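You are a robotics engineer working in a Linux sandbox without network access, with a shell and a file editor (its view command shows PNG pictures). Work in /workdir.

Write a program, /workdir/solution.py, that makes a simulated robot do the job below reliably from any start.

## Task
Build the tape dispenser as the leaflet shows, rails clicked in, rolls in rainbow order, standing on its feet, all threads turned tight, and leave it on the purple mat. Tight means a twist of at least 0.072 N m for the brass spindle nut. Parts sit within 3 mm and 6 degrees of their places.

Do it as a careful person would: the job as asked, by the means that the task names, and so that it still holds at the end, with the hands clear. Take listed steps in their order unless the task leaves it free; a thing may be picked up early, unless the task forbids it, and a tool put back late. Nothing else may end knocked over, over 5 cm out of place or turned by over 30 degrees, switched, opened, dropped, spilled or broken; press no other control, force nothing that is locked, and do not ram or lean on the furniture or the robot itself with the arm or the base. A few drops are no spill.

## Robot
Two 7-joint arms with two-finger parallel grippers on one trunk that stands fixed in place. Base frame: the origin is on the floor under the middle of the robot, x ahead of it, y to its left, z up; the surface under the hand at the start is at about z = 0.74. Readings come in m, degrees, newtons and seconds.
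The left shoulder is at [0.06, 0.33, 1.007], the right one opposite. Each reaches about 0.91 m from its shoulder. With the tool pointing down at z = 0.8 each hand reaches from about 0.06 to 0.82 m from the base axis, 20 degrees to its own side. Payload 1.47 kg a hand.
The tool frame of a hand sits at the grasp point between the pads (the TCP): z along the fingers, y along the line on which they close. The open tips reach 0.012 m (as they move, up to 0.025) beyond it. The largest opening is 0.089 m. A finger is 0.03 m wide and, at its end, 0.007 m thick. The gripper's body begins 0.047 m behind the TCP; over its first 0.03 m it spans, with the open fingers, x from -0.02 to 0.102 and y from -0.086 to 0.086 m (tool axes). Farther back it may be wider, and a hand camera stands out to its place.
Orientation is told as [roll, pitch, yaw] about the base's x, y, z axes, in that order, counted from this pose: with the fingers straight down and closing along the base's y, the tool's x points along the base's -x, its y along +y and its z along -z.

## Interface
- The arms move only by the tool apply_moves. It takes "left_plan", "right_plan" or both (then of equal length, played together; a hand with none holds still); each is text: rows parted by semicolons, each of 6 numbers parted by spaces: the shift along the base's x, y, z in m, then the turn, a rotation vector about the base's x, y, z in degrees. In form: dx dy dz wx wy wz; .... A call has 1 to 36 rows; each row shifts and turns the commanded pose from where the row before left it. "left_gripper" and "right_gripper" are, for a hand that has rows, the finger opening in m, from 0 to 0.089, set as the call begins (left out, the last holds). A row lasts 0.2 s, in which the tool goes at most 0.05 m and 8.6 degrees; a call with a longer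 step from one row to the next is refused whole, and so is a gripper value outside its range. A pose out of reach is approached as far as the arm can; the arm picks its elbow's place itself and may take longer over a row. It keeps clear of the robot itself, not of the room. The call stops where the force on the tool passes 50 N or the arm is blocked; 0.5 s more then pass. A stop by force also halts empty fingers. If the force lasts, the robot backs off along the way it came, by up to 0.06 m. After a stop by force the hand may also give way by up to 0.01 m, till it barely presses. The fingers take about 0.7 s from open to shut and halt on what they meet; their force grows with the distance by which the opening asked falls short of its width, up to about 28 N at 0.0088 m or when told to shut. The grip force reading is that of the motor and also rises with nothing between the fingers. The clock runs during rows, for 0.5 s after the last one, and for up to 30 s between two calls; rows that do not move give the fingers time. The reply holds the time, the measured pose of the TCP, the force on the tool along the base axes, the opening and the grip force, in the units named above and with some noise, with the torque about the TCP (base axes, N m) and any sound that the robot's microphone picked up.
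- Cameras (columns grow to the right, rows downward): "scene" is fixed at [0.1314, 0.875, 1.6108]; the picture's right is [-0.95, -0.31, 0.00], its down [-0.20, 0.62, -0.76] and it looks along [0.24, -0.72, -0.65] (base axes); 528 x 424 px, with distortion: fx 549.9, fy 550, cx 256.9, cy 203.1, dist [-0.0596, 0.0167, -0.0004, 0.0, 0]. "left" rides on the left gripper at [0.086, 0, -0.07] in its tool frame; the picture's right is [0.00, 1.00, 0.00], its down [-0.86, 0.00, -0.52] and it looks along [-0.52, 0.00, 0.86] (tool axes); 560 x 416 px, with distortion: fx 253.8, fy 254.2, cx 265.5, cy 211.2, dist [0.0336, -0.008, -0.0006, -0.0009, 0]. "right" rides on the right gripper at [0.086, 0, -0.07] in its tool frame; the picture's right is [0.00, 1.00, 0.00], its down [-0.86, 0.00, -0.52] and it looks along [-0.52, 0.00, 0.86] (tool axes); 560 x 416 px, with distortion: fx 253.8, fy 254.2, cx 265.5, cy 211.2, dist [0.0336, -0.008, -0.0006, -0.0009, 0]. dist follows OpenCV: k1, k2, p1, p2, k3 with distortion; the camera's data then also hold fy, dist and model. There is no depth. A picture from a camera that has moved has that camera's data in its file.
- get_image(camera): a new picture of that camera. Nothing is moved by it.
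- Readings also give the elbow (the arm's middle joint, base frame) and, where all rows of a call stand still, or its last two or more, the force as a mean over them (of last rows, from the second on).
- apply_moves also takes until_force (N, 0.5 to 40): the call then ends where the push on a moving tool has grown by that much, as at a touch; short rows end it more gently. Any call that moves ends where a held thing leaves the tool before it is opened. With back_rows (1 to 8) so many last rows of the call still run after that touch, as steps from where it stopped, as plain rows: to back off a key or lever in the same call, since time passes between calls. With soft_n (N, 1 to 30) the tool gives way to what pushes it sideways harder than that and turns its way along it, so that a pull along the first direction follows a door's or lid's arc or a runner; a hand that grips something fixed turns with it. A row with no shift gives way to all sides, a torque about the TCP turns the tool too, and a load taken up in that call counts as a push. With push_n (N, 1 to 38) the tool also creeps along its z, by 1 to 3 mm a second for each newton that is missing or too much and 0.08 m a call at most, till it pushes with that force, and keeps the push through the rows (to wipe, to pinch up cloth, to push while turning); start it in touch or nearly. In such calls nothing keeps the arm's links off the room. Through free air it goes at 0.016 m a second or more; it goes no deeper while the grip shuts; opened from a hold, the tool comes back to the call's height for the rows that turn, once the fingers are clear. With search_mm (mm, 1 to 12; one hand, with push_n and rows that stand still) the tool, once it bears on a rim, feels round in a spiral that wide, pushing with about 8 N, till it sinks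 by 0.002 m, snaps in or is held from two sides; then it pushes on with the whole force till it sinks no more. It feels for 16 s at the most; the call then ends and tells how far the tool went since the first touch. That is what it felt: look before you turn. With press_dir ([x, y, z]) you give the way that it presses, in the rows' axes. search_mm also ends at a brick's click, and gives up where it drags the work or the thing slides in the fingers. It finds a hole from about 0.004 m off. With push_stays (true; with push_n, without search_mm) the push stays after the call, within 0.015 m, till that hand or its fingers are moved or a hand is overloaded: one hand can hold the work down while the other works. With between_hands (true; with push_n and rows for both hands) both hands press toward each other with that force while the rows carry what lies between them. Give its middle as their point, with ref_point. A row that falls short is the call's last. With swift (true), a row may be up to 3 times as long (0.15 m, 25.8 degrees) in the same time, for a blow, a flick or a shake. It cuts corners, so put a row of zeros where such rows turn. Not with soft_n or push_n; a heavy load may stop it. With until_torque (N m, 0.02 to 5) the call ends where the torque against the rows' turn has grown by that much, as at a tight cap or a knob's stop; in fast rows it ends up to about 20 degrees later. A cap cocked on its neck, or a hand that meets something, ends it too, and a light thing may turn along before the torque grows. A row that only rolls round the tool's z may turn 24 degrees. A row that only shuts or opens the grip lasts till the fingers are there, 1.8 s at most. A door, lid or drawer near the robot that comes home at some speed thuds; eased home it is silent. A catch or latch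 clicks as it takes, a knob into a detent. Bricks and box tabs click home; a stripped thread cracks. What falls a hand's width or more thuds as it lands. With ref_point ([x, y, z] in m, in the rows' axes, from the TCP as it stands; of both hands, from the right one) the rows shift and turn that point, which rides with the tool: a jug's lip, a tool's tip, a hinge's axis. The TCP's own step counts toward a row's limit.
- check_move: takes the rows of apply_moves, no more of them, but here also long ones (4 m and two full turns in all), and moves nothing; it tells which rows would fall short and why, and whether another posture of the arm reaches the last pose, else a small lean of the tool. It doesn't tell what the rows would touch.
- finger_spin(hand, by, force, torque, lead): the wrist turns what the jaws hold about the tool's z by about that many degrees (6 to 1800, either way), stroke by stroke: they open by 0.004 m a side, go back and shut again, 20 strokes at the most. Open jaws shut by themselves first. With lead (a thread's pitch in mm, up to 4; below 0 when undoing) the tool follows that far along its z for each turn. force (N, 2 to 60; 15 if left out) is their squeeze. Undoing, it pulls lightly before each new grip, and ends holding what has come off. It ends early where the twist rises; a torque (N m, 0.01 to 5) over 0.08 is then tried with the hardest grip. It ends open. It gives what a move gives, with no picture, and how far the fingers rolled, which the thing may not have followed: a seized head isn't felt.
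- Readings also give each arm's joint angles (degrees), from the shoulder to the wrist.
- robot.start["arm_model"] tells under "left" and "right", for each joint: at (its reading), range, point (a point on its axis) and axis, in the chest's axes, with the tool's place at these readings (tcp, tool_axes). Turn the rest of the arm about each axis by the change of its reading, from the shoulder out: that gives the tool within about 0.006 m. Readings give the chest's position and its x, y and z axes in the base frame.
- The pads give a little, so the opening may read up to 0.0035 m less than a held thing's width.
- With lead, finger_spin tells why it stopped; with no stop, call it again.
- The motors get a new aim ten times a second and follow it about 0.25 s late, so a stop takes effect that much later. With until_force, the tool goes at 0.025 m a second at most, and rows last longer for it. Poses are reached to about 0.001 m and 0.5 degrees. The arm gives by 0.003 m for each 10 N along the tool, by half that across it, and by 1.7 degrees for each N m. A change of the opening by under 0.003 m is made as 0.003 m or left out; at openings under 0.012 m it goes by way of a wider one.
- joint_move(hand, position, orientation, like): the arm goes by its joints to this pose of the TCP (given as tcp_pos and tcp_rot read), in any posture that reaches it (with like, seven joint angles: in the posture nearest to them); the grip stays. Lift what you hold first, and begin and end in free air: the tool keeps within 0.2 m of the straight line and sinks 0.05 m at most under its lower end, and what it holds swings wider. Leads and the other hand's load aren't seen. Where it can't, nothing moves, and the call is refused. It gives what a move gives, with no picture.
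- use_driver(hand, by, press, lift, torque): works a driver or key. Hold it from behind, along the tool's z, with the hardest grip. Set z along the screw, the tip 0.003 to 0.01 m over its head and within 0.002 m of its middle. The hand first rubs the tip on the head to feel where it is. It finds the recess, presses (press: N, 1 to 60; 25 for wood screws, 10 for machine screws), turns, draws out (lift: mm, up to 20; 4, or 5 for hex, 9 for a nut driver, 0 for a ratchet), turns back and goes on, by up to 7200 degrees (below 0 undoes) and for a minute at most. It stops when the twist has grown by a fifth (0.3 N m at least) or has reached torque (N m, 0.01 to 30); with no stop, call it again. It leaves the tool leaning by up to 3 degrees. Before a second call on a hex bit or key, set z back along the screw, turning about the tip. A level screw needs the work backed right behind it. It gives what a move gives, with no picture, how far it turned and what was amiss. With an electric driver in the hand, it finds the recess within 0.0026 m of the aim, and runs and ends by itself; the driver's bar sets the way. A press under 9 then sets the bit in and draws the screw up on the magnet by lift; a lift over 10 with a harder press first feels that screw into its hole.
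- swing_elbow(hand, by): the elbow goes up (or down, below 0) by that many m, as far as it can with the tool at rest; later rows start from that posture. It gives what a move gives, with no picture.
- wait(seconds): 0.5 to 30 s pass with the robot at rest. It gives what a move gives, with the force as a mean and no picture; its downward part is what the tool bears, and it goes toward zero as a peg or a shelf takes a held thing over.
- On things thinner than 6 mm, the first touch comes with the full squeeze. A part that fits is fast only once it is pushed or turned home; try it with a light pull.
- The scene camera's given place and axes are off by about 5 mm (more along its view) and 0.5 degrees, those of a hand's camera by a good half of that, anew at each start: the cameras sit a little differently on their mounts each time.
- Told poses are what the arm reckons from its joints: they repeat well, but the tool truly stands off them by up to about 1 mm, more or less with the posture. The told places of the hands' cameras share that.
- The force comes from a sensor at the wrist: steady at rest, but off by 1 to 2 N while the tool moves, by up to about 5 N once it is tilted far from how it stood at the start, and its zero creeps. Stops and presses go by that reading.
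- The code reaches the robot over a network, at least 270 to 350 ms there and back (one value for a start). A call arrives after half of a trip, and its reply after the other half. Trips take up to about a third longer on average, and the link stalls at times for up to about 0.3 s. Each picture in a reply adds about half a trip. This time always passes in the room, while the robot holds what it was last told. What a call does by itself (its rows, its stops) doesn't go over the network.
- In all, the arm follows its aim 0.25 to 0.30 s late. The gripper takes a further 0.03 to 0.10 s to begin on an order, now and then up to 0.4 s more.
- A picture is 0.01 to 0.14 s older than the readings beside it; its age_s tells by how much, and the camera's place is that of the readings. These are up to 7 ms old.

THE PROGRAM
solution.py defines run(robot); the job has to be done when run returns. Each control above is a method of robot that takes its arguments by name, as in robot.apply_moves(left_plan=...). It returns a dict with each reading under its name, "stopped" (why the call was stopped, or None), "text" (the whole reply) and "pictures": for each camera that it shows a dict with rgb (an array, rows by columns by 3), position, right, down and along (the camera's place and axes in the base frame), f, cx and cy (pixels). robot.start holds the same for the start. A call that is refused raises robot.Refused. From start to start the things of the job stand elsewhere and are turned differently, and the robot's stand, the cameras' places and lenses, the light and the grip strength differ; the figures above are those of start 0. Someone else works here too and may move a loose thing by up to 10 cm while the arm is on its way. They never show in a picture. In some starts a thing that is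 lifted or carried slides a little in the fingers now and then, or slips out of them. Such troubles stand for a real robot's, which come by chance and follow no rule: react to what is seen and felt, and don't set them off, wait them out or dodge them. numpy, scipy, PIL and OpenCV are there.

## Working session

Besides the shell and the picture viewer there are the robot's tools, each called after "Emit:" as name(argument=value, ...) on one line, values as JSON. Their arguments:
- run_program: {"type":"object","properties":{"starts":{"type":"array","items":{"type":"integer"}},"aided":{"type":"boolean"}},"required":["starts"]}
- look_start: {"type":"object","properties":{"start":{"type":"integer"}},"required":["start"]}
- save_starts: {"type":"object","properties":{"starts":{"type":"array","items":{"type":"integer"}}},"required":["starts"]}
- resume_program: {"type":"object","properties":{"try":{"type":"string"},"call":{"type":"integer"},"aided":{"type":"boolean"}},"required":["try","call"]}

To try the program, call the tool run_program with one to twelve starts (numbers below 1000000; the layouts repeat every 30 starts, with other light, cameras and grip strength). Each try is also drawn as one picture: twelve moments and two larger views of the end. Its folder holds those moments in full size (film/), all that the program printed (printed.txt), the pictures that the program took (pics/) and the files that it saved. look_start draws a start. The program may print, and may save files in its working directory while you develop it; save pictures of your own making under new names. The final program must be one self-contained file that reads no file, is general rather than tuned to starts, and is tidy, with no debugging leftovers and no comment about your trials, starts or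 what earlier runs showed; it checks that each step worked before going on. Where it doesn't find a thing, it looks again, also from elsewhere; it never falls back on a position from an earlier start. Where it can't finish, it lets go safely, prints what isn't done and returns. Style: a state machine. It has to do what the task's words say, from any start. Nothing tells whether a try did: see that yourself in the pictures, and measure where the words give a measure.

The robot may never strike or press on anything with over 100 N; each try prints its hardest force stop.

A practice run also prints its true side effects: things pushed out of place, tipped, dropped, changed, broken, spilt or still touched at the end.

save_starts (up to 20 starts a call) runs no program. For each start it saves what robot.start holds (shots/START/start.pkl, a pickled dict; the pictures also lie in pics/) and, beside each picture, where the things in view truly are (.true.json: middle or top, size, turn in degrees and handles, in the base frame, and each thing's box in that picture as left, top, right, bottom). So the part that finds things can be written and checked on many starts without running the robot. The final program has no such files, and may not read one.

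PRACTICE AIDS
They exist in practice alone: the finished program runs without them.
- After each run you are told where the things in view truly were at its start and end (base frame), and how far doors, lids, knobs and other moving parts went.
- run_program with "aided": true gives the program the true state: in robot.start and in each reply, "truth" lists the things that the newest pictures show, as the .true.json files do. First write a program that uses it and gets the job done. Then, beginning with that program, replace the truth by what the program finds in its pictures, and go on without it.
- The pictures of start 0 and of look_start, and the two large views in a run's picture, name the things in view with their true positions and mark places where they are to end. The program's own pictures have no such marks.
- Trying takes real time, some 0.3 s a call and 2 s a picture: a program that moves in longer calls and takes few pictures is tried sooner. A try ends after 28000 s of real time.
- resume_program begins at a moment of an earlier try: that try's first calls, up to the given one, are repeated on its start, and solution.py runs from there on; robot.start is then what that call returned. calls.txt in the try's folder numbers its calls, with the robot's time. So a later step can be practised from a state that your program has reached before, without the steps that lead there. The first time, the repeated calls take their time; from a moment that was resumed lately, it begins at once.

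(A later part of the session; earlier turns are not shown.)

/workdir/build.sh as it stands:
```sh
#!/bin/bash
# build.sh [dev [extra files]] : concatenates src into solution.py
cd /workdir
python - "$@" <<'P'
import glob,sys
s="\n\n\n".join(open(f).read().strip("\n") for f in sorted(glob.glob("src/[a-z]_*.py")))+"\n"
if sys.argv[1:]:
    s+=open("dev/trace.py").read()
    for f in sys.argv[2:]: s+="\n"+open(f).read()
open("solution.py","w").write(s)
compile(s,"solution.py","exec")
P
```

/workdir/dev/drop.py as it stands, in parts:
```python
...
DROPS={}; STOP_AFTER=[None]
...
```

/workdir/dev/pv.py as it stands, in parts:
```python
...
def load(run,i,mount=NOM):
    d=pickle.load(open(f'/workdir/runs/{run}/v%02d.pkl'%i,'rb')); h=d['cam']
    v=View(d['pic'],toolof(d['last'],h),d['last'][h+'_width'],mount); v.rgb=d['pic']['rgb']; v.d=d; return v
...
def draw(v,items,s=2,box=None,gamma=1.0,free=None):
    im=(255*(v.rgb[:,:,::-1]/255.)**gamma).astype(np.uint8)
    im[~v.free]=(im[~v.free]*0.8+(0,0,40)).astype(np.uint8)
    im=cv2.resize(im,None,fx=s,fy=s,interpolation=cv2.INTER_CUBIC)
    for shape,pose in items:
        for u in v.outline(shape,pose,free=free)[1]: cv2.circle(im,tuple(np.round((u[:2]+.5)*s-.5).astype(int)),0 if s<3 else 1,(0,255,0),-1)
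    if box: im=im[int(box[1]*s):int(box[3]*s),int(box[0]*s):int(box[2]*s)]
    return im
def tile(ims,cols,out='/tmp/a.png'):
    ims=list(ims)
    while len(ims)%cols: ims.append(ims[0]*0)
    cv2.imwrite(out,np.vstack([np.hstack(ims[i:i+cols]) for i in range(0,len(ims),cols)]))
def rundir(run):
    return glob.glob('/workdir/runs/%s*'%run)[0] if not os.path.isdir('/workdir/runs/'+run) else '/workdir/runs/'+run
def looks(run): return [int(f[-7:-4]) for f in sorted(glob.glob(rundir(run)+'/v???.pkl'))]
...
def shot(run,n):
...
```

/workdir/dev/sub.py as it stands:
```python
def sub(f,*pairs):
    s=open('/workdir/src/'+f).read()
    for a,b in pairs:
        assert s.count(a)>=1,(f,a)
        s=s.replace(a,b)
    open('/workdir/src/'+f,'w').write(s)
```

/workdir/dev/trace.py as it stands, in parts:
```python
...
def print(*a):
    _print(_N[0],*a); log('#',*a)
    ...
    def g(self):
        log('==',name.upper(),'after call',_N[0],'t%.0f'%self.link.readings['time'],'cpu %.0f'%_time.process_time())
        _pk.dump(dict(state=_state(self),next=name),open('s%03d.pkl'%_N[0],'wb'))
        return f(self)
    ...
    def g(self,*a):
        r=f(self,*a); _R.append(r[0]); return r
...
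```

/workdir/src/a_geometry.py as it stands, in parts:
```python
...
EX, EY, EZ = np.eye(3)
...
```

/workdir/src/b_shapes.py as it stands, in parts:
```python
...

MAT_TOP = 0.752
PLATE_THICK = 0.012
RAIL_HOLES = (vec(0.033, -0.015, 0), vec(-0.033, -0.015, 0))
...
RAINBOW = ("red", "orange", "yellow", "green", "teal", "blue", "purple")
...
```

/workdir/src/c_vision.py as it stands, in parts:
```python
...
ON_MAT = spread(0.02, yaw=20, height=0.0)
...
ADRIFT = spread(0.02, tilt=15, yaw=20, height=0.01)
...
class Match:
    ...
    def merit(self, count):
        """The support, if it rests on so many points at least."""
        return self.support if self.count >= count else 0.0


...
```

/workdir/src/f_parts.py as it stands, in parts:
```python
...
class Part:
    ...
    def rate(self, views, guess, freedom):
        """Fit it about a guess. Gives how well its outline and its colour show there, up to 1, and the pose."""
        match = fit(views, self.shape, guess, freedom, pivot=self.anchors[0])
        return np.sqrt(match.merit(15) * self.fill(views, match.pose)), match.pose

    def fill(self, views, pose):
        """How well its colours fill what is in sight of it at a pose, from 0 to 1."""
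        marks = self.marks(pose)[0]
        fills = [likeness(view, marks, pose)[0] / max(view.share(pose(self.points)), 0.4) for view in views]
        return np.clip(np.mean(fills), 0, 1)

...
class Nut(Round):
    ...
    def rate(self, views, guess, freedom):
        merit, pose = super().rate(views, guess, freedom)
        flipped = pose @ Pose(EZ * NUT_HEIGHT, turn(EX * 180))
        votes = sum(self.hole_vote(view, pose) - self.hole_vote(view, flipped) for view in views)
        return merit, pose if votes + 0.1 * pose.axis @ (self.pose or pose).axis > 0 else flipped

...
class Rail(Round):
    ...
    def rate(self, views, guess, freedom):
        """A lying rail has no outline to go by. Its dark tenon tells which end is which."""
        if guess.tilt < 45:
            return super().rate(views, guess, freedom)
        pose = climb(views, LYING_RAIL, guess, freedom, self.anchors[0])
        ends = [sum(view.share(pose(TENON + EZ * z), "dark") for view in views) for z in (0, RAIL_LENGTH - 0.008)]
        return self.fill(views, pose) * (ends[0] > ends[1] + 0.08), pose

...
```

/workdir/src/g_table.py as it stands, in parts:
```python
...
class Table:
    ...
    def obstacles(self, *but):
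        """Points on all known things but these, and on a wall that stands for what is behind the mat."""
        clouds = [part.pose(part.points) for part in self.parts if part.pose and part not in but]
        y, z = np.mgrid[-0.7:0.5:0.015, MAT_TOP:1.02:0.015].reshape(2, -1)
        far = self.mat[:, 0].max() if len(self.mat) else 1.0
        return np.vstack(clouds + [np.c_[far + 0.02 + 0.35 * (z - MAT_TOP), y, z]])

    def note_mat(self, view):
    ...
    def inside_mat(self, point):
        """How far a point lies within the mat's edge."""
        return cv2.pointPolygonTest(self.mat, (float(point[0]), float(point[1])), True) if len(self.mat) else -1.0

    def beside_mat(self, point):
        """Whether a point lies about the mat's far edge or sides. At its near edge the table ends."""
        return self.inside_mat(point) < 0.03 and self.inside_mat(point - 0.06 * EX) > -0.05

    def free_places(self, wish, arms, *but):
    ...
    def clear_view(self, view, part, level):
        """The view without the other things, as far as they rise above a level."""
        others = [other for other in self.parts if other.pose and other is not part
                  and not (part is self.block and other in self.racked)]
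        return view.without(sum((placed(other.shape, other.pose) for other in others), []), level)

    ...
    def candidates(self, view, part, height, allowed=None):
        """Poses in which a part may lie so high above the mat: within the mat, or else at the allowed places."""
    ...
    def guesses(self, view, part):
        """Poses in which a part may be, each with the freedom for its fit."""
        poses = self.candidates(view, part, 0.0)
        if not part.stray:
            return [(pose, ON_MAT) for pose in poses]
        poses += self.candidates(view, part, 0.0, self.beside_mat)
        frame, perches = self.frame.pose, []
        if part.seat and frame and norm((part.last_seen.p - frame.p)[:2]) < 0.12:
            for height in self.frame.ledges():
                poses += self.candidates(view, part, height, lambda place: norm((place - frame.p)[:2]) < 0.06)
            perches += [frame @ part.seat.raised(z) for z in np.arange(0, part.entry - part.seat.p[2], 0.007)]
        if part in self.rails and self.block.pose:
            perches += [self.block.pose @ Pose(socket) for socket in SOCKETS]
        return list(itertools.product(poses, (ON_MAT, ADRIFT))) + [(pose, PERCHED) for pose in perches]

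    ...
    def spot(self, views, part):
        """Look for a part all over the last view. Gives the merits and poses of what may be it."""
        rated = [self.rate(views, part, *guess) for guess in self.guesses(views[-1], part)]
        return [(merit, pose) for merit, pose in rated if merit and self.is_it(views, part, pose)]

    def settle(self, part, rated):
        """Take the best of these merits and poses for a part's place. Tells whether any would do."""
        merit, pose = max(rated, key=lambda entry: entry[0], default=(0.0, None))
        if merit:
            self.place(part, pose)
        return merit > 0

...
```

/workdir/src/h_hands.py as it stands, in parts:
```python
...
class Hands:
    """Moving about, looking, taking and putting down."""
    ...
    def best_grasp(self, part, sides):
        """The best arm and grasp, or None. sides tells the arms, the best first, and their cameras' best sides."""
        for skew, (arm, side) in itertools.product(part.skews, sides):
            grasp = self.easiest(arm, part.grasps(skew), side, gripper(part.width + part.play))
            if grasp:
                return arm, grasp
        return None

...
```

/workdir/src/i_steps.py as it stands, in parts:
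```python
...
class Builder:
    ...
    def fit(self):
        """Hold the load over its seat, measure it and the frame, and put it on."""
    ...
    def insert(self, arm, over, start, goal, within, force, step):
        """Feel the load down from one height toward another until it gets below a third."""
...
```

```bash
cd /workdir && cat dev/drop.py dev/d1.py dev/trace.py dev/sum.sh dev/tr.sh dev/sub.py dev/pv.py
```

```text
# ---- dev: lets go of parts on purpose, to exercise the recovery
DROPS={}; STOP_AFTER=[None]
_route=Hands.route
def _r(self,arm,goal,opening=None):
    if arm.load and DROPS.get(arm.load.name):
        frac=DROPS[arm.load.name].pop(0)
        if frac is not None:
            def cut(*path,**kw):
                del arm.go
                k=max(1,int(round(min(frac,1)*len(path)))); arm.go(*path[:k],**kw)
                if frac>1: arm.go(arm.target.shifted(arm.load.standoff*(frac-1)*turn(EZ*side_of(arm.target.R))@EX))
                print('DROP',arm.load.name,'%.2f'%frac,arm.held.p)
                for w in(min(arm.width+0.03,FULL_OPEN),None,0.0):
                    arm.link.call('apply_moves',**{arm.hand+'_plan':';'.join(['0 0 %f 0 0 0'%(0.008 if w is None and arm.load in _B[0].table.rails else 0)]*4)},**({} if w is None else {arm.hand+'_gripper':w}))
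                arm.target=arm.pose; arm.check_load()
            arm.go=cut
    return _route(self,arm,goal,opening)
Hands.route=_r
_attach=Table.attach
class _Stop(Exception): pass
def _a(self,part):
    _attach(self,part)
    if part.name==STOP_AFTER[0]: raise _Stop
Table.attach=_a
_run=run
def run(robot):
    plan(np.random.default_rng(int(abs(sum(robot.start['left_tcp_pos']))*1e4)))
    try: _run(robot)
    except _Stop: pass
def plan(rng):
    DROPS['first rail']=[rng.uniform(0.1,1)]; DROPS['second rail']=[rng.uniform(0.1,1)]; STOP_AFTER[0]='second rail'


# ---- dev trace
import pickle as _pk, traceback as _tb, time as _time
np.set_printoptions(precision=4, suppress=True, linewidth=200)
_log=open('trace.txt','w'); _N=[0]; _print=print; _B=[]
def log(*a): _print(*a,file=_log,flush=True)
def print(*a):
    _print(_N[0],*a); log('#',*a)
_call=Link.call
def _c(self,control,**kw):
    _N[0]+=1
    try: r=_call(self,control,**kw)
    except Setback as e:
        log(_N[0],'REFUSED',e); raise
    L=self.readings
    h=kw.get('hand') or ('left' if 'left_plan' in kw else 'right')
    opts={k:v for k,v in kw.items() if not k.endswith('_plan') and k not in('position','orientation','like','hand')}
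    n=kw.get(h+'_plan','').count(';')+1
    extra=[l[:400] for l in L['text'].split('\n') if not l.startswith(('left_','right_','chest','time',"left joints","right joints","stopped in row"))]
    log(_N[0],'t%.0f'%L['time'],control[:5],h[0],n,opts,L[h+'_tcp_pos'],L[h+'_tcp_rot'],'F',L[h+'_wrist_force'],'T',L[h+'_torque'],'w',L[h+'_width'],L[h+'_grip_force'],'q',np.round(L[h+'_joint angles']).astype(int).tolist(),(r or '')[:400],extra or '')
    return r
Link.call=_c
_P=lambda p: None if p is None else (p.p,p.R)
def _state(b):
    t=b.table
    return dict(parts={p.name:_P(p.pose) for p in t.parts},seen={p.name:_P(p.last_seen) for p in t.parts},fitted=[p.name for p in t.frame.fitted],racked=[p.name for p in t.racked],mat=t.mat,approved=_P(b.approved),stray=[p.name for p in t.parts if p.stray],
        arms={a.hand:dict(mount=_P(a.mount),tuned=a.tuned,load=a.load and a.load.name,grip=_P(a.grip),span=a.span,bracing=a.bracing,target=_P(a.target)) for a in b.hands.arms})
_TN={'first rail':'tape rail','second rail':'tape rail','nut':'brass spindle nut','frame':'dispenser frame','end plate':'end plate'}
_T=[None]; _FP=cloud(FRAME[:1]+FRAME[-1:])
def _cmp(part,pose):
    T=_T[0]
    if not T or pose is None: return ''
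    name=_TN.get(part.name,part.name.replace(' roll',' washi roll'))
    pts=part.points if part.name!='frame' else _FP
    c=pose(pts.min(0)/2+pts.max(0)/2)
    ts=[t for t in T if t['name']==name and 'centre' in t]
    if not ts: return '(unseen)'
    t=min(ts,key=lambda t:norm(t['centre']-c))
    return 'err %s tilt %s/%.1f'%(np.round((t['centre']-c)*1000,1),t['tilt'],pose.tilt)+(' yaw %s/%.1f'%(t['yaw']+90,pose.yaw) if not isinstance(part,Round) else '')
_look=Arm.look
def _l(self):
    _N[0]+=1
    r=self.link.robot.get_image(camera=self.hand); pic=r['pictures'][self.hand]
    v=self.view(pic); T=r.get('truth'); _T[0]=T['things'] if isinstance(T,dict) else T
    _pk.dump(dict(pic={k:x for k,x in pic.items() if k!='rgb'},hand=self.hand,tool=_P(v.tool),width=v.opening,truth=_T[0],readings={k:x for k,x in self.link.readings.items() if k not in('pictures','truth')},state=_state(_B[0])),open('v%03d.pkl'%_N[0],'wb'))
    log(_N[0],'LOOK',self.hand,self.load and self.load.name,_cmp(self.load,self.held) if self.load else '')
    return v
Arm.look=_l
_init=Builder.__init__
def _i(self,robot):
    _B.append(self); _init(self,robot)
    _pk.dump({k:x for k,x in robot.start.items() if k!='pictures'},open('start.pkl','wb'))
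Builder.__init__=_i
def _wrap_state(name):
    f=getattr(Builder,name)
    def g(self):
        log('==',name.upper(),'after call',_N[0],'t%.0f'%self.link.readings['time'],'cpu %.0f'%_time.process_time())
        _pk.dump(dict(state=_state(self),next=name),open('s%03d.pkl'%_N[0],'wb'))
        return f(self)
    setattr(Builder,name,g)
for _s in State:
    if hasattr(Builder,_s.name.lower()): _wrap_state(_s.name.lower())
_fit=fit; _M=[]
def fit(*a,**k):
    _M.append(_fit(*a,**k)); return _M[-1]
_follow=Table.follow; _R=[]
_settle=Table.settle
def _se(self,part,rated):
    b=part.pose; ok=_settle(self,part,rated)
    if ok or part.last_seen or b: log('   settle',part.name,ok,' '.join('%.2f'%m for m,_ in rated[:1]+sorted(rated[1:],key=lambda e:-e[0])[:2]),'raw %.2f'%_R[0] if b and _R else '',('moved %s'%np.round((part.pose.p-b.p)*1000,1) if b else part.pose.p) if ok else '',_cmp(part,part.pose) if ok else '')
    _R.clear(); return ok
Table.settle=_se
def _wr(c):
    f=c.rate
    def g(self,*a):
        r=f(self,*a); _R.append(r[0]); return r
    c.rate=g
for _k in (Part,Rail,Frame): _wr(_k)
_lose=Part.lose
def _lo(self,near=None):
    if _tb.extract_stack(limit=2)[0].name not in('take','seize','unload'): log('   LOSE',self.name)
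    _lose(self,near)
Part.lose=_lo
_gauge=Hands.gauge
def _g(self,arm,view):
    b=arm.grip; part=arm.load; _M.clear(); e0=_cmp(part,arm.held)
    try: _gauge(self,arm,view)
    finally:
        g=arm.grip
        log('   gauge',part.name,' '.join('%.2f'%m.support for m in _M),_M[0].count,np.round((g(part.pivot)-b(part.pivot))*1000,1),np.round(rotvec_of(g.R@b.R.T),1),_cmp(part,arm.held))
Hands.gauge=_g
_cal=calibrate
def calibrate(*a):
    m,p=_cal(*a); e=CAMERA_MOUNT.inverse()@m.pose
    log('   calibrate %.2f %d'%(m.support,m.count),np.round(e.p*1000,1),np.round(rotvec_of(e.R),2)); return m,p
#!/bin/bash
# sum.sh RUNPREFIX : one-screen summary of anomalies
for d in /workdir/runs/$1*; do python - $d <<'Q'
import re,sys
d=sys.argv[1]; L=open(d+'/trace.txt').read().split('\n'); print('##',d.split('/')[-1])
low=[]; last=''
for l in L:
    m=re.match(r'(\d+) ',l)
    if m: last=m.group(1)
    if l.startswith('# Set') or l.startswith('# Not') or 'REFUSED' in l or 'LOSE' in l or 'thud' in l or 'crack' in l: print(' ',last,l[:120] if 'heard' not in l else l[l.index('heard'):][:40])
    m=re.match(r'   settle (.*?) (True|False) ([\d. ]*?)\s*(?:raw ([\d.]+))? (moved \[(.*?)\])?',l)
    if m and m.group(2)=='True':
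        mer=max(map(float,m.group(3).split() or [0])) if m.group(3).strip() else None
        e=re.search(r'err \[(.*?)\]',l); e=e and max(abs(float(x)) for x in e.group(1).split())
        mv=re.search(r'moved \[(.*?)\]',l); mv=mv and max(abs(float(x)) for x in mv.group(1).split())
        f=float(l.split('True')[1].split()[0])
        if (0<f<0.76) or (e and e>3.5) or (mv and mv>6): print(' ',last,l.strip()[:150])
    if l.startswith('   gauge'):
        e=re.search(r'err \[(.*?)\]',l); e=e and max(abs(float(x)) for x in e.group(1).split())
        v=re.findall(r'\[(.*?)\]',l); big=max(abs(float(x)) for x in (v[0]+' '+v[1]).split())
        if big>1.4 or (e and e>1.5) or max(map(float,re.findall(r' (\d\.\d\d)',l)[:4]))<0.8: print(' ',last,l.strip()[:170])
    if l.startswith('   calibrate') and float(l.split()[1])<0.88: print(' ',last,l.strip())
    if 'stopped' in l and 'as much as was asked' not in l and 'torque grew' not in l and 'left the tool' not in l: print(' ',last,l[l.index('stopped'):][:160])
st=[(l.split()[1],int(l.split()[5][1:])) for l in L if l.startswith('==')]
print('  states',len(st),'dithers',[ (i) for i in [sum("'until_force'" in x and 'as much as' in x for x in seg.split('\n')) for seg in '\n'.join(L).split('\n== ') if seg.startswith('FIT')]], L[-2][:60], [l for l in L if l.startswith('==')][-1][-16:])
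Q
done
#!/bin/bash
# tr.sh RUN [width] : trace without the plain moves
grep -E '^(#|==|   )|LOOK|stopped|heard|REFUSED' /workdir/runs/$1/trace.txt | sed -E 's/ q \[[^]]*\]//; s/stopped in row ([0-9]+) \((left|right) hand\): the force on the tool changed by as much as was asked.*/STOP-F \1/' | cut -c1-${2:-210}
def sub(f,*pairs):
    s=open('/workdir/src/'+f).read()
    for a,b in pairs:
        assert s.count(a)>=1,(f,a)
        s=s.replace(a,b)
    open('/workdir/src/'+f,'w').write(s)
import pickle,glob,json,os,sys,time
for _f in sorted(glob.glob('/workdir/src/[a-z]_*.py')): exec(compile(open(_f).read(),_f,'exec'))
np.set_printoptions(precision=4,suppress=True,linewidth=170)
NOM=Pose((0.086,0,-0.07),Rotation.from_matrix(np.array([[0,1,0],[-0.8563,0,-0.5165],[-0.5165,0,0.8563]]).T).as_matrix())
def toolof(L,h): return Pose(L[h+'_tcp_pos'],Rotation.from_euler('xyz',L[h+'_tcp_rot'],degrees=True).as_matrix()@TOOL_DOWN)
def load(run,i,mount=NOM):
    d=pickle.load(open(f'/workdir/runs/{run}/v%02d.pkl'%i,'rb')); h=d['cam']
    v=View(d['pic'],toolof(d['last'],h),d['last'][h+'_width'],mount); v.rgb=d['pic']['rgb']; v.d=d; return v
def startview(s,h):
    d=pickle.load(open(f'/workdir/shots/{s}/start.pkl','rb'))
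    v=View(d['pictures'][h],toolof(d,h),d[h+'_width'],NOM); v.rgb=d['pictures'][h]['rgb']; return v
def mstr(m):
    e=NOM.inverse()@m; return '%s %s'%(np.round(e.p*1000,2),np.round(rotvec_of(e.R),2))
def draw(v,items,s=2,box=None,gamma=1.0,free=None):
    im=(255*(v.rgb[:,:,::-1]/255.)**gamma).astype(np.uint8)
    im[~v.free]=(im[~v.free]*0.8+(0,0,40)).astype(np.uint8)
    im=cv2.resize(im,None,fx=s,fy=s,interpolation=cv2.INTER_CUBIC)
    for shape,pose in items:
        for u in v.outline(shape,pose,free=free)[1]: cv2.circle(im,tuple(np.round((u[:2]+.5)*s-.5).astype(int)),0 if s<3 else 1,(0,255,0),-1)
    if box: im=im[int(box[1]*s):int(box[3]*s),int(box[0]*s):int(box[2]*s)]
    return im
def tile(ims,cols,out='/tmp/a.png'):
    ims=list(ims)
    while len(ims)%cols: ims.append(ims[0]*0)
    cv2.imwrite(out,np.vstack([np.hstack(ims[i:i+cols]) for i in range(0,len(ims),cols)]))
def rundir(run):
    return glob.glob('/workdir/runs/%s*'%run)[0] if not os.path.isdir('/workdir/runs/'+run) else '/workdir/runs/'+run
def looks(run): return [int(f[-7:-4]) for f in sorted(glob.glob(rundir(run)+'/v???.pkl'))]
def table_of(st):
    t=Table(); t.mat=np.array(st['mat'],np.float32); P=lambda x: x and Pose(*x)
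    names={p.name:p for p in t.parts}
    for k in st['fitted']: t.to_fit.remove(names[k]); t.frame.attach(names[k])
    for p in t.parts: p.pose=P(st['parts'][p.name]); p.last_seen=P(st['seen'][p.name]); p.stray=p.name in st.get('stray',())
    t.racked={p:o for p,o in t.racked.items() if p.name in st['racked']}
    t.names=names
    return t
def shot(run,n):
    R=rundir(run); d=pickle.load(open(R+'/v%03d.pkl'%n,'rb'))
    pngs=sorted((f for f in glob.glob(R+'/pics/*.png') if not os.path.basename(f).startswith('000_')),key=lambda f:int(os.path.basename(f).split('_')[0]))
    pngs=pngs[-len(looks(run)):]
    rgb=cv2.imread(pngs[looks(run).index(n)])[:,:,::-1].copy()
    a=d['state']['arms'][d['hand']]
    v=View(dict(d['pic'],rgb=rgb),Pose(*d['tool']),d['width'],Pose(*a['mount'])); v.rgb=rgb; v.d=d
    v.table=table_of(d['state']); v.load=a['load'] and v.table.names[a['load']]; v.grip=a['load'] and Pose(*a['grip'])
    if v.load: v.load.held=True
    return v
def dots(v,outs,s=2,box=None,gamma=1.0):
    im=draw(v,[],s,None,gamma)
    for o in outs:
        if len(o[0]):
            dist,st=v.edges(o[1],o[2],o[3],1.5)
            for u,dd,ss in zip(o[1],dist,st): cv2.circle(im,tuple(np.round((u[:2]+.5)*s-.5).astype(int)),1,(0,255,0) if abs(dd)<.8 and ss>.008 else (0,0,255),-1)
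    if box: im=im[int(box[1]*s):int(box[3]*s),int(box[0]*s):int(box[2]*s)]
    return im
```

```bash
cd /workdir && ./build.sh dev dev/drop.py dev/d1.py && echo ok
```

```text
ok
```

Emit:
run_program(starts=[9,25,16], aided=true)

```text
start 9: the program ran to its end; ended at 126 s after 57 calls; force stops 0; side effects: none; picture: runs/027_start9/film.png
truly, at the start (base frame, m): purple mat top [0.439, -0.033, 0.752], turned -91.0 degrees; dispenser frame middle [0.484, -0.037, 0.822], turned -91.0 degrees; red washi roll middle [0.447, 0.102, 0.759], turned 89.0 degrees; orange washi roll middle [0.534, 0.241, 0.759], turned 89.0 degrees; yellow washi roll middle [0.449, 0.242, 0.759], turned 89.0 degrees; green washi roll middle [0.532, 0.101, 0.759], turned 89.0 degrees; teal washi roll middle [0.533, 0.171, 0.759], turned 89.0 degrees; blue washi roll middle [0.45, 0.312, 0.759], turned 89.0 degrees; purple washi roll middle [0.535, 0.311, 0.759], turned 89.0 degrees; end plate middle [0.432, -0.216, 0.758], turned -91.0 degrees; tape rail middle [0.551, -0.257, 0.819], turned 89.0 degrees; tape rail middle [0.55, -0.313, 0.819], turned 89.0 degrees; brass spindle nut middle [0.44, -0.333, 0.759], turned 89.0 degrees; purple project board middle [0.439, -0.033, 0.764], turned -91.0 degrees; black washi roll middle [0.448, 0.172, 0.759], turned 89.0 degrees; dispenser leaflet middle [0.826, -0.077, 0.873], turned -85.0 degrees
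truly, at the end (base frame, m): purple mat top [0.439, -0.033, 0.752], turned -91.0 degrees; dispenser frame middle [0.484, -0.037, 0.822], turned -91.0 degrees; red washi roll middle [0.447, 0.102, 0.759], turned 89.0 degrees; orange washi roll middle [0.534, 0.241, 0.759], turned 89.0 degrees; yellow washi roll middle [0.449, 0.242, 0.759], turned 89.0 degrees; green washi roll middle [0.532, 0.101, 0.759], turned 89.0 degrees; teal washi roll middle [0.533, 0.171, 0.759], turned 89.0 degrees; blue washi roll middle [0.45, 0.312, 0.759], turned 89.0 degrees; purple washi roll middle [0.535, 0.311, 0.759], turned 89.0 degrees; end plate middle [0.432, -0.216, 0.758], turned -91.0 degrees; brass spindle nut middle [0.44, -0.333, 0.759], turned 89.0 degrees; letter b peg middle [0.578, -0.613, 0.764], turned -180.0 degrees; black washi roll middle [0.448, 0.172, 0.759], turned 89.0 degrees; letter peg holder middle [0.62, -0.655, 0.749], turned -90.0 degrees
20 DROP first rail 0.67 [ 0.5308 -0.1176  0.7695]
23 Setback: the first rail slipped out of the fingers.
26 Setback: there is no way to take hold of the first rail.
32 Setback: there is no way to take hold of the first rail.
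34 Setback: there is no way to take hold of the first rail.
36 Setback: there is no way to take hold of the first rail.
38 Setback: there is no way to take hold of the first rail.
40 Setback: there is no way to take hold of the first rail.
42 Setback: there is no way to take hold of the first rail.
44 Setback: there is no way to take hold of the first rail.
46 Setback: there is no way to take hold of the first rail.
48 Setback: there is no way to take hold of the first rail.
50 Setback: there is no way to take hold of the first rail.
52 Setback: there is no way to take hold of the first rail.
54 Setback: there is no way to take hold of the first rail.
57 Not done: fit the first rail, fit the second rail, fit the red roll, fit the orange roll, fit the yellow roll, fit the green roll, fit the teal roll, fit the blue roll, fit the purple roll, fit the end plate, fit the nut, see the dispenser stand on its feet.

start 25: the program ran to its end; ended at 261 s after 104 calls; force stops 0; side effects: none; picture: runs/027_start25/film.png
truly, at the start (base frame, m): purple mat top [0.452, -0.079, 0.752], turned -87.0 degrees; dispenser frame middle [0.497, -0.079, 0.822], turned -87.0 degrees; red washi roll middle [0.449, 0.057, 0.759], turned 93.0 degrees; orange washi roll middle [0.526, 0.201, 0.759], turned 93.0 degrees; yellow washi roll middle [0.441, 0.196, 0.759], turned 93.0 degrees; green washi roll middle [0.534, 0.061, 0.759], turned 93.0 degrees; teal washi roll middle [0.53, 0.131, 0.759], turned 93.0 degrees; blue washi roll middle [0.437, 0.266, 0.759], turned 93.0 degrees; purple washi roll middle [0.522, 0.271, 0.759], turned 93.0 degrees; end plate middle [0.457, -0.261, 0.758], turned -87.0 degrees; tape rail middle [0.579, -0.294, 0.819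], turned 93.0 degrees; tape rail middle [0.582, -0.35, 0.819], turned 93.0 degrees; brass spindle nut middle [0.474, -0.378, 0.759], turned 93.0 degrees; black washi roll middle [0.445, 0.126, 0.759], turned 93.0 degrees; purple project board middle [0.452, -0.079, 0.764], turned -87.0 degrees
truly, at the end (base frame, m): purple mat top [0.452, -0.078, 0.752], turned -87.0 degrees; dispenser frame middle [0.495, -0.08, 0.822], turned -86.0 degrees; red washi roll middle [0.449, 0.057, 0.759], turned 93.0 degrees; orange washi roll middle [0.526, 0.201, 0.759], turned 93.0 degrees; yellow washi roll middle [0.441, 0.196, 0.759], turned 93.0 degrees; green washi roll middle [0.534, 0.061, 0.759], turned 93.0 degrees; teal washi roll middle [0.53, 0.131, 0.759], turned 93.0 degrees; blue washi roll middle [0.437, 0.266, 0.759], turned 93.0 degrees; purple washi roll middle [0.522, 0.271, 0.759], turned 93.0 degrees; end plate middle [0.457, -0.261, 0.758], turned -87.0 degrees; tape rail middle [0.529, -0.089, 0.819], turned 105.0 degrees; tape rail middle [0.463, -0.095, 0.819], turned 155.0 degrees; brass spindle nut middle [0.474, -0.378, 0.759], turned 93.0 degrees; purple project board middle [0.452, -0.078, 0.764], turned -87.0 degrees; black washi roll middle [0.445, 0.126, 0.759], turned 93.0 degrees; dispenser leaflet middle [0.794, -0.171, 0.873], turned -96.0 degrees
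20 DROP first rail 0.65 [ 0.5477 -0.1571  0.77  ]
23 Setback: the first rail slipped out of the fingers.
42 The first rail is on.
49 DROP second rail 0.35 [ 0.5431 -0.2652  0.8047]
52 Setback: the second rail slipped out of the fingers.
58 Setback: the second rail is not where it was.
62 Setback: the second rail is not where it was.
66 Setback: the second rail is not where it was.
70 Setback: the second rail is not where it was.
74 Setback: the second rail is not where it was.
78 Setback: the second rail is not where it was.
82 Setback: the second rail is not where it was.
86 Setback: the second rail is not where it was.
104 The second rail is on.

start 16: the program ran to its end; ended at 195 s after 88 calls; force stops 0; side effects: none; picture: runs/027_start16/film.png
truly, at the start (base frame, m): purple mat top [0.475, -0.135, 0.752], turned -89.0 degrees; dispenser frame middle [0.52, -0.137, 0.822], turned -89.0 degrees; red washi roll middle [0.479, 0.001, 0.759], turned 91.0 degrees; orange washi roll middle [0.562, 0.142, 0.759], turned 91.0 degrees; yellow washi roll middle [0.477, 0.141, 0.759], turned 91.0 degrees; green washi roll middle [0.564, 0.002, 0.759], turned 91.0 degrees; teal washi roll middle [0.563, 0.072, 0.759], turned 91.0 degrees; blue washi roll middle [0.476, 0.21, 0.759], turned 91.0 degrees; purple washi roll middle [0.561, 0.212, 0.759], turned 91.0 degrees; end plate middle [0.473, -0.318, 0.758], turned -89.0 degrees; tape rail middle [0.593, -0.355, 0.819], turned 91.0 degrees; tape rail middle [0.594, -0.411, 0.819], turned 91.0 degrees; brass spindle nut middle [0.484, -0.434, 0.759], turned 91.0 degrees; purple project board middle [0.475, -0.135, 0.764], turned -89.0 degrees; black washi roll middle [0.478, 0.071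, 0.759], turned 91.0 degrees
truly, at the end (base frame, m): purple mat top [0.475, -0.135, 0.752], turned -89.0 degrees; dispenser frame middle [0.405, -0.133, 0.822], turned -122.0 degrees; red washi roll middle [0.479, 0.001, 0.759], turned 91.0 degrees; orange washi roll middle [0.562, 0.142, 0.759], turned 91.0 degrees; yellow washi roll middle [0.477, 0.141, 0.759], turned 91.0 degrees; green washi roll middle [0.564, 0.002, 0.759], turned 91.0 degrees; teal washi roll middle [0.563, 0.072, 0.759], turned 91.0 degrees; blue washi roll middle [0.476, 0.21, 0.759], turned 91.0 degrees; purple washi roll middle [0.561, 0.212, 0.759], turned 91.0 degrees; end plate middle [0.473, -0.318, 0.758], turned -89.0 degrees; tape rail middle [0.426, -0.161, 0.82], turned 98.0 degrees; tape rail middle [0.594, -0.411, 0.819], turned 91.0 degrees; brass spindle nut middle [0.484, -0.434, 0.759], turned 91.0 degrees; purple project board middle [0.475, -0.135, 0.764], turned -89.0 degrees
32 DROP first rail 0.89 [ 0.4305 -0.159   0.7994]
35 Setback: the first rail slipped out of the fingers.
39 Setback: the first rail is not where it was.
43 Setback: the first rail is not where it was.
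47 Setback: the first rail is not where it was.
51 Setback: the first rail is not where it was.
55 Setback: the first rail is not where it was.
59 Setback: the first rail is not where it was.
63 Setback: the first rail is not where it was.
67 Setback: the first rail is not where it was.
71 Setback: the first rail is not where it was.
75 Setback: the first rail is not where it was.
79 Setback: the first rail is not where it was.
83 Setback: the first rail is not where it was.
87 Setback: the first rail is not where it was.
88 Not done: fit the first rail, fit the second rail, fit the red roll, fit the orange roll, fit the yellow roll, fit the green roll, fit the teal roll, fit the blue roll, fit the purple roll, fit the end plate, fit the nut, see the dispenser stand on its feet.
```

```bash
cd /workdir && dev/tr.sh 027_start9 170 | sed -n 18,60p; echo; dev/tr.sh 027_start25 170 | sed -n '/DROP second/,+30p'; echo; dev/tr.sh 027_start16 170 | sed -n '/DROP first/,+30p'
```

```text
   settle nut True 0.94  [ 0.4402 -0.332   0.752 ] err [-0.3 -1.   0. ] tilt 0/0.0
== FETCH after call 9 t21 cpu 2
11 LOOK right None 
   settle frame True 0.94 raw 0.94 moved [-1.   0.4  0. ] err [-1.   0.3 -0.5] tilt 0/0.0 yaw -1.0/-0.7
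13 LOOK right None 
   settle frame True 0.95 raw 0.95 moved [-1.   0.7  0. ] err [ 0.  -0.4 -0.5] tilt 0/0.0 yaw -1.0/-1.1
   calibrate 0.96 861 [-1.4  0.8 -0.1] [-0.13  0.26 -0.04]
== FETCH after call 13 t31 cpu 2
15 LOOK right None 
   settle rail block True 0.92 raw 0.92 moved [-0.8 -0.8  0. ] (unseen)
== FIT after call 19 t46 cpu 2
# DROP first rail 0.67 [ 0.5308 -0.1176  0.7695]
# Setback: the first rail slipped out of the fingers.
== RECOVER after call 23 t55 cpu 3
== SURVEY after call 24 t57 cpu 3
26 LOOK right None 
   settle first rail True 0.69 0.63  [ 0.688  -0.1312  0.758 ] err [  5.5  -1.7 -12.2] tilt 90/90.0
== FETCH after call 26 t59 cpu 4
   LOSE first rail
# Setback: there is no way to take hold of the first rail.
== RECOVER after call 26 t59 cpu 4
== SURVEY after call 28 t69 cpu 4
30 LOOK right None 
   settle first rail False    
32 LOOK right None 
   settle first rail True 0.73 0.73 0.68  [ 0.692  -0.1261  0.758 ] err [  2.7  -6.8 -12.2] tilt 90/90.0
== FETCH after call 32 t78 cpu 6
   LOSE first rail
# Setback: there is no way to take hold of the first rail.
== RECOVER after call 32 t78 cpu 6
== SURVEY after call 32 t78 cpu 6
34 LOOK right None 
   settle first rail True 0.69 0.64  [ 0.6916 -0.1326  0.758 ] err [  3.2  -0.3 -12.2] tilt 90/90.0
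== FETCH after call 34 t83 cpu 7
   LOSE first rail
# Setback: there is no way to take hold of the first rail.
== RECOVER after call 34 t83 cpu 7
== SURVEY after call 34 t83 cpu 7
36 LOOK right None 
   settle first rail True 0.71 0.65  [ 0.6922 -0.1323  0.758 ] err [  2.7  -0.6 -12.2] tilt 90/90.0
== FETCH after call 36 t87 cpu 8
   LOSE first rail
# Setback: there is no way to take hold of the first rail.

# DROP second rail 0.35 [ 0.5431 -0.2652  0.8047]
# Setback: the second rail slipped out of the fingers.
== RECOVER after call 52 t108 cpu 7
== SURVEY after call 54 t117 cpu 7
56 LOOK right None 
   settle second rail True 0.93 0.94  [ 0.5441 -0.2678  0.7554] err [-0.8  1.1 -3.4] tilt 1/1.1
== FETCH after call 56 t120 cpu 8
58 LOOK right None 
   settle second rail False 0.00 raw 0.59  
   LOSE second rail
# Setback: the second rail is not where it was.
== RECOVER after call 58 t128 cpu 8
== SURVEY after call 58 t128 cpu 8
60 LOOK right None 
   settle second rail True 0.83 0.94  [ 0.5445 -0.2704  0.7561] err [-0.9  2.4 -4. ] tilt 1/2.0
== FETCH after call 60 t134 cpu 10
62 LOOK right None 
   settle second rail False 0.00 raw 0.57  
   LOSE second rail
# Setback: the second rail is not where it was.
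== RECOVER after call 62 t142 cpu 10
== SURVEY after call 62 t142 cpu 10
64 LOOK right None 
   settle second rail True 0.78 0.88  [ 0.5436 -0.264   0.754 ] err [-0.4 -0.9 -2. ] tilt 1/1.2
== FETCH after call 64 t148 cpu 11
66 LOOK right None 
   settle second rail False 0.00 raw 0.55  
   LOSE second rail
# Setback: the second rail is not where it was.
== RECOVER after call 66 t155 cpu 12
== SURVEY after call 66 t155 cpu 12

# DROP first rail 0.89 [ 0.4305 -0.159   0.7994]
# Setback: the first rail slipped out of the fingers.
== RECOVER after call 35 t80 cpu 4
== SURVEY after call 35 t80 cpu 4
37 LOOK right None 
   settle first rail True 0.81 0.90 0.79  [ 0.4232 -0.1648  0.756 ] err [1.3 2.  1. ] tilt 0/2.3
== FETCH after call 37 t83 cpu 5
39 LOOK right None 
   settle first rail False 0.00 raw 0.25  
   LOSE first rail
# Setback: the first rail is not where it was.
== RECOVER after call 39 t88 cpu 5
== SURVEY after call 39 t88 cpu 5
41 LOOK right None 
   settle first rail True 0.89 0.92 0.86  [ 0.4263 -0.1604  0.764 ] err [-0.2 -0.5 -7. ] tilt 0/0.0
== FETCH after call 41 t92 cpu 6
43 LOOK right None 
   settle first rail False 0.00 raw 0.30  
   LOSE first rail
# Setback: the first rail is not where it was.
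== RECOVER after call 43 t96 cpu 6
== SURVEY after call 43 t96 cpu 6
45 LOOK right None 
   settle first rail True 0.71 0.67 0.67  [ 0.4257 -0.1602  0.752 ] err [ 0.5 -0.7  5. ] tilt 0/0.0
== FETCH after call 45 t100 cpu 7
47 LOOK right None 
   settle first rail False 0.00 raw 0.33  
   LOSE first rail
# Setback: the first rail is not where it was.
== RECOVER after call 47 t105 cpu 8
== SURVEY after call 47 t105 cpu 8
```

```bash
cd /workdir && cat > /tmp/x1.py <<'E'
exec(open('/workdir/dev/pv.py').read())
ims=[]
for run,n,name in(('027_start25',56,'second rail'),('027_start25',58,'second rail'),('027_start16',37,'first rail'),('027_start16',39,'first rail'),('027_start9',26,'first rail'),('027_start9',32,'first rail')):
    v=shot(run,n); p=v.table.names[name]
    pose=p.pose
    ims.append(draw(v,[(p.shape,pose)] if pose else [],s=1))
tile(ims,3)
E
python /tmp/x1.py
```

```text
(no output)
```

View /tmp/a.png

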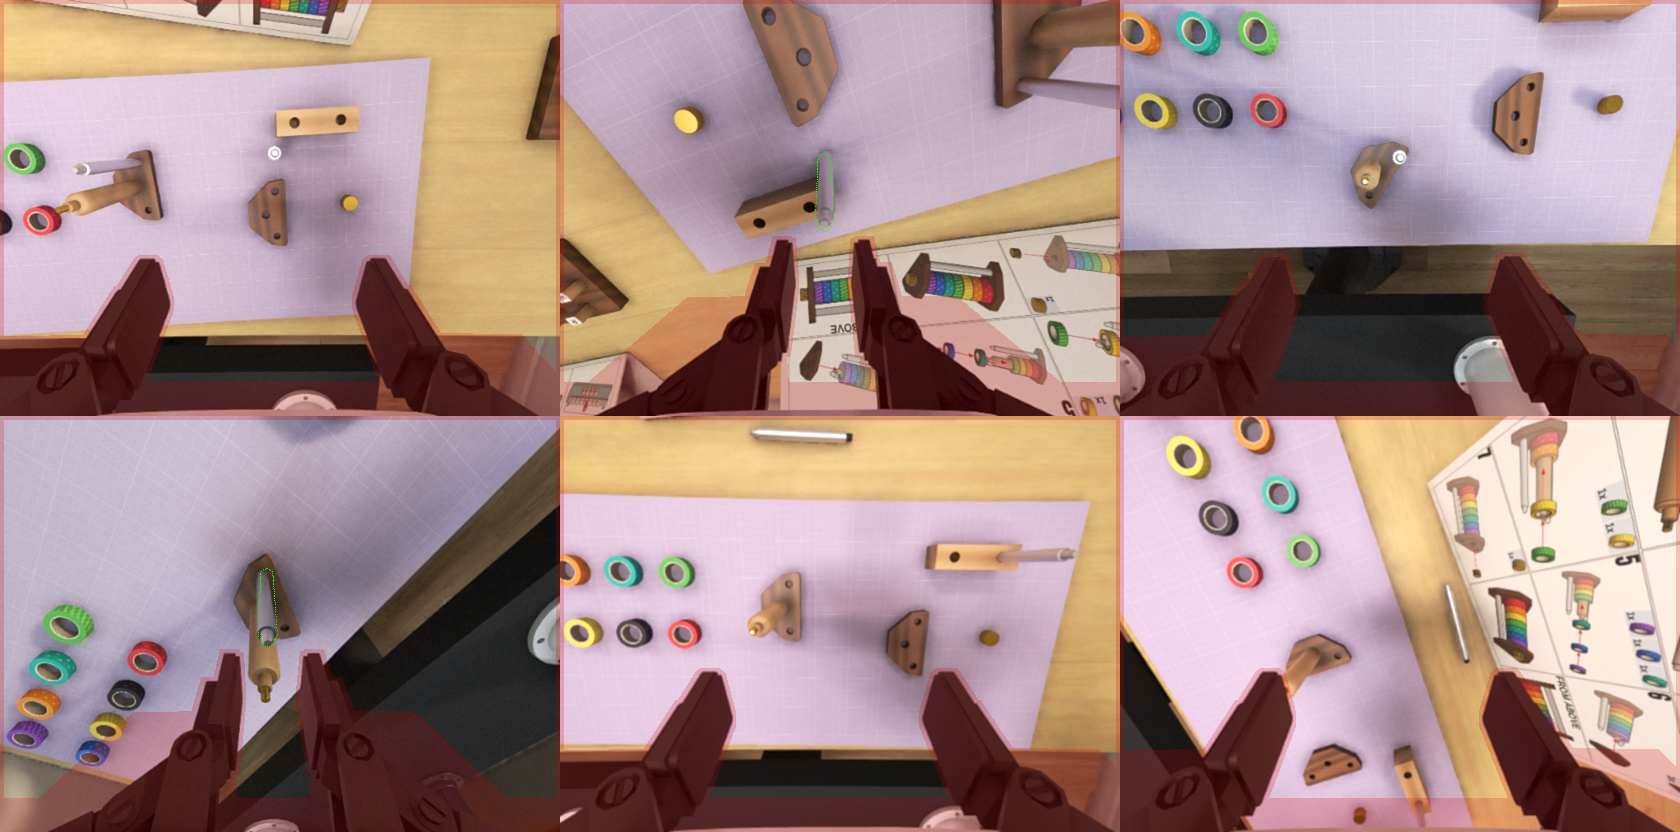

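```bash
cd /workdir && cat > /tmp/x2.py <<'E'
exec(open('/workdir/dev/pv.py').read())
for run,name in(('027_start25','second rail'),('027_start16','first rail')):
  for n in looks(run):
    v=shot(run,n); t=v.table; p=t.names[name]
    if not(p.pose and p.stray): continue
    cv=t.clear_view(v,p,p.pose(p.points)[:,2].max()+0.004)
    m=fit([cv],p.shape,p.pose,ADRIFT,pivot=p.anchors[0]); m2=fit([cv],p.shape,p.pose,ON_MAT,pivot=p.anchors[0])
    print(run,n,'%.2f %d'%(m.support,m.count),'fill %.2f'%p.fill([cv],m.pose),m.pose.p,'%.1f'%m.pose.tilt,'| %.2f'%m2.support)
E
python /tmp/x2.py
```

```text
027_start25 58 0.87 87 fill 0.40 [ 0.5435 -0.2648  0.7524] 1.2 | 0.62
027_start25 62 0.99 86 fill 0.33 [ 0.5442 -0.265   0.7508] 1.3 | 0.45
027_start25 66 0.87 84 fill 0.34 [ 0.5448 -0.2653  0.7505] 1.2 | 0.80
027_start25 70 0.82 88 fill 0.45 [ 0.5402 -0.2632  0.7496] 4.1 | 0.90
027_start25 74 0.89 89 fill 0.32 [ 0.542  -0.2641  0.75  ] 2.9 | 0.82
027_start25 78 0.83 86 fill 0.36 [ 0.5405 -0.264   0.751 ] 2.9 | 0.77
027_start25 82 0.85 89 fill 0.35 [ 0.5418 -0.2644  0.7508] 2.4 | 0.78
027_start25 86 0.92 90 fill 0.39 [ 0.5444 -0.265   0.7513] 1.1 | 0.90
027_start25 90 0.89 87 fill 0.57 [ 0.5424 -0.2643  0.7512] 2.2 | 0.60
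027_start16 39 0.85 87 fill 0.07 [ 0.4252 -0.1592  0.7532] 0.0 | 0.57
027_start16 43 0.98 87 fill 0.09 [ 0.4259 -0.1594  0.7565] 0.7 | 0.79
027_start16 47 0.98 86 fill 0.11 [ 0.4257 -0.1592  0.7548] 0.2 | 0.94
027_start16 51 0.97 90 fill 0.15 [ 0.4225 -0.1556  0.7549] 2.3 | 0.88
027_start16 55 0.97 91 fill 0.09 [ 0.4265 -0.1605  0.7585] 0.8 | 0.82
027_start16 59 0.89 87 fill 0.11 [ 0.4254 -0.159   0.7537] 0.1 | 0.51
027_start16 63 0.99 88 fill 0.07 [ 0.4255 -0.1594  0.7556] 0.5 | 0.78
027_start16 67 0.70 91 fill 0.03 [ 0.4284 -0.163   0.7551] 1.9 | 0.52
027_start16 71 0.87 87 fill 0.06 [ 0.4255 -0.1595  0.7551] 0.3 | 0.59
027_start16 75 0.98 88 fill 0.03 [ 0.4259 -0.1598  0.7562] 0.4 | 0.81
027_start16 79 0.97 89 fill 0.02 [ 0.4262 -0.16    0.7569] 0.6 | 0.77
027_start16 83 0.92 87 fill 0.08 [ 0.4258 -0.1595  0.7557] 0.4 | 0.63
027_start16 87 0.99 87 fill 0.04 [ 0.4258 -0.1593  0.7563] 0.6 | 0.59
```

```bash
cd /workdir && cat > /tmp/s1.py <<'E'
import sys; sys.path.insert(0,'/workdir/dev')
from sub import sub
sub('f_parts.py',
('''        """A lying rail has no outline to go by. Its dark tenon tells which end is which."""
        if guess.tilt < 45:
            return super().rate(views, guess, freedom)
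''','''        """Seen from the side, a standing rail has only its outline to go by, and a lying one only its colours."""
        if guess.tilt < 45:
            match = fit(views, self.shape, guess, freedom, pivot=self.anchors[0])
            return max(match.merit(60), np.sqrt(match.merit(15) * self.fill(views, match.pose))), match.pose
'''))
sub('b_shapes.py',('MAT_TOP = 0.752\n','MAT_TOP, MAT_THICK = 0.752, 0.012\n'))
sub('g_table.py',
('''        far = self.mat[:, 0].max() if len(self.mat) else 1.0
        return np.vstack(clouds + [np.c_[far + 0.02 + 0.35 * (z - MAT_TOP), y, z]])
''','''        far = max([self.mat[:, 0].max() + 0.02 if len(self.mat) else 1.0]
                  + [part.pose(part.points)[:, 0].max() + 0.05 for part in self.parts if part.pose])
        return np.vstack(clouds + [np.c_[far + 0.35 * (z - MAT_TOP), y, z]])
'''),
('''        """Whether a point lies about the mat's far edge or sides. At its near edge the table ends."""
        return self.inside_mat(point) < 0.03 and self.inside_mat(point - 0.06 * EX) > -0.05
''','''        """Whether a point lies just beyond the mat's far edge or sides. At its near edge the table ends."""
        return self.inside_mat(point) < 0.005 and self.inside_mat(point - 0.06 * EX) > -0.07
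'''),
('poses += self.candidates(view, part, 0.0, self.beside_mat)','poses += self.candidates(view, part, -MAT_THICK, self.beside_mat)'))
E
python /tmp/s1.py; cat > /tmp/x3.py <<'E'
exec(open('/workdir/dev/pv.py').read())
class R: pass
def hands_of(run,v):
    r=R(); r.start=pickle.load(open(rundir(run)+'/start.pkl','rb')); h=Hands(r,v.table); return h
for n in looks('027_start9'):
    v=shot('027_start9',n); t=v.table; p=t.names['first rail']
    if not p.stray: continue
    p.pose=None
    r=t.spot([v],p)
    if t.settle(p,r):
        h=hands_of('027_start9',v); g=h.best_grasp(p,[(h.right,0),(h.left,0)])
        print(n,['%.2f'%m for m,_ in r],p.pose(p.anchors[0]),p.pose.axis, t.mat[:,0].max(), g and (g[0].hand,g[1].p,g[1].axis))
    else: print(n,'none')
print([t for t in v.d['truth'] if 'rail' in t['name']])
E
python /tmp/x3.py
```

```text
26 ['0.72', '0.66'] [ 0.6957 -0.0711  0.746 ] [0.0428 0.9991 0.    ] 0.6264556 ('left', array([ 0.6971, -0.0377,  0.7697]), array([-0.0302, -0.7065, -0.7071]))
30 ['0.70', '0.64', '0.70', '0.64'] [ 0.6964 -0.0693  0.746 ] [0.0448 0.999  0.    ] 0.62671864 ('left', array([ 0.6979, -0.0359,  0.7697]), array([-0.0317, -0.7064, -0.7071]))
32 ['0.76', '0.71'] [ 0.6968 -0.0701  0.746 ] [0.044 0.999 0.   ] 0.6275932 ('left', array([ 0.6982, -0.0366,  0.7697]), array([-0.0311, -0.7064, -0.7071]))
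34 ['0.73', '0.68'] [ 0.696  -0.0689  0.746 ] [0.057  0.9984 0.    ] 0.62783504 ('left', array([ 0.6979, -0.0354,  0.7697]), array([-0.0403, -0.706 , -0.7071]))
36 ['0.76', '0.69', '0.76', '0.70'] [ 0.6955 -0.0718  0.746 ] [0.0504 0.9987 0.    ] 0.62783504 ('left', array([ 0.6972, -0.0384,  0.7697]), array([-0.0356, -0.7062, -0.7071]))
38 ['0.73', '0.68', '0.74', '0.68'] [ 0.6966 -0.0711  0.746 ] [0.0486 0.9988 0.    ] 0.62783504 ('left', array([ 0.6982, -0.0377,  0.7697]), array([-0.0344, -0.7063, -0.7071]))
40 ['0.73', '0.67', '0.73', '0.67'] [ 0.6959 -0.0712  0.746 ] [0.0372 0.9993 0.    ] 0.62783504 ('left', array([ 0.6971, -0.0377,  0.7697]), array([-0.0263, -0.7066, -0.7071]))
42 ['0.70', '0.66', '0.70', '0.65'] [ 0.697  -0.0697  0.746 ] [0.0617 0.9981 0.    ] 0.62783504 ('left', array([ 0.6991, -0.0363,  0.7697]), array([-0.0436, -0.7058, -0.7071]))
44 ['0.73', '0.67', '0.73', '0.68'] [ 0.6969 -0.0705  0.746 ] [0.0533 0.9986 0.    ] 0.62783504 ('left', array([ 0.6986, -0.0371,  0.7697]), array([-0.0377, -0.7061, -0.7071]))
46 ['0.74', '0.68', '0.73', '0.68'] [ 0.6965 -0.07    0.746 ] [0.0423 0.9991 0.    ] 0.62783504 ('left', array([ 0.6979, -0.0365,  0.7697]), array([-0.0299, -0.7065, -0.7071]))
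48 ['0.71', '0.67'] [ 0.6969 -0.0689  0.746 ] [0.0566 0.9984 0.    ] 0.62828016 ('left', array([ 0.6988, -0.0355,  0.7697]), array([-0.04  , -0.706 , -0.7071]))
50 ['0.72', '0.66'] [ 0.6968 -0.0707  0.746 ] [0.033  0.9995 0.    ] 0.62828016 ('left', array([ 0.6979, -0.0372,  0.7697]), array([-0.0233, -0.7067, -0.7071]))
52 ['0.74', '0.68', '0.74', '0.69'] [ 0.6969 -0.072   0.746 ] [0.0447 0.999  0.    ] 0.6284759 ('left', array([ 0.6984, -0.0385,  0.7697]), array([-0.0316, -0.7064, -0.7071]))
54 ['0.73', '0.68', '0.73', '0.67'] [ 0.6963 -0.0711  0.746 ] [0.0334 0.9994 0.    ] 0.6285034 ('left', array([ 0.6975, -0.0376,  0.7697]), array([-0.0236, -0.7067, -0.7071]))
56 ['0.71', '0.65'] [ 0.6966 -0.0681  0.746 ] [0.0311 0.9995 0.    ] 0.6285034 ('left', array([ 0.6977, -0.0347,  0.7697]), array([-0.022 , -0.7068, -0.7071]))
[{'name': 'tape rail', 'centre': [0.697, -0.07, 0.746], 'size': [0.012, 0.012, 0.126], 'yaw': -2.0, 'tilt': 90, 'foot_top_z': [0.74, 0.753]}, {'name': 'tape rail', 'centre': [0.55, -0.313, 0.819], 'size': [0.012, 0.012, 0.126], 'yaw': 89.0, 'tilt': 0, 'foot_top_z': [0.756, 0.882]}]
```

```bash
cd /workdir && cat > dev/d2.py <<'E'
def plan(rng):
    for c in RAINBOW: DROPS[c+' roll']=[rng.choice([rng.uniform(0.4,1),rng.uniform(0.7,1),rng.uniform(1,2)])] if rng.random()<0.7 else []
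    DROPS['nut']=[rng.uniform(0.5,1.6)]
E
./build.sh dev dev/drop.py dev/d2.py
```

```text
(no output)
```

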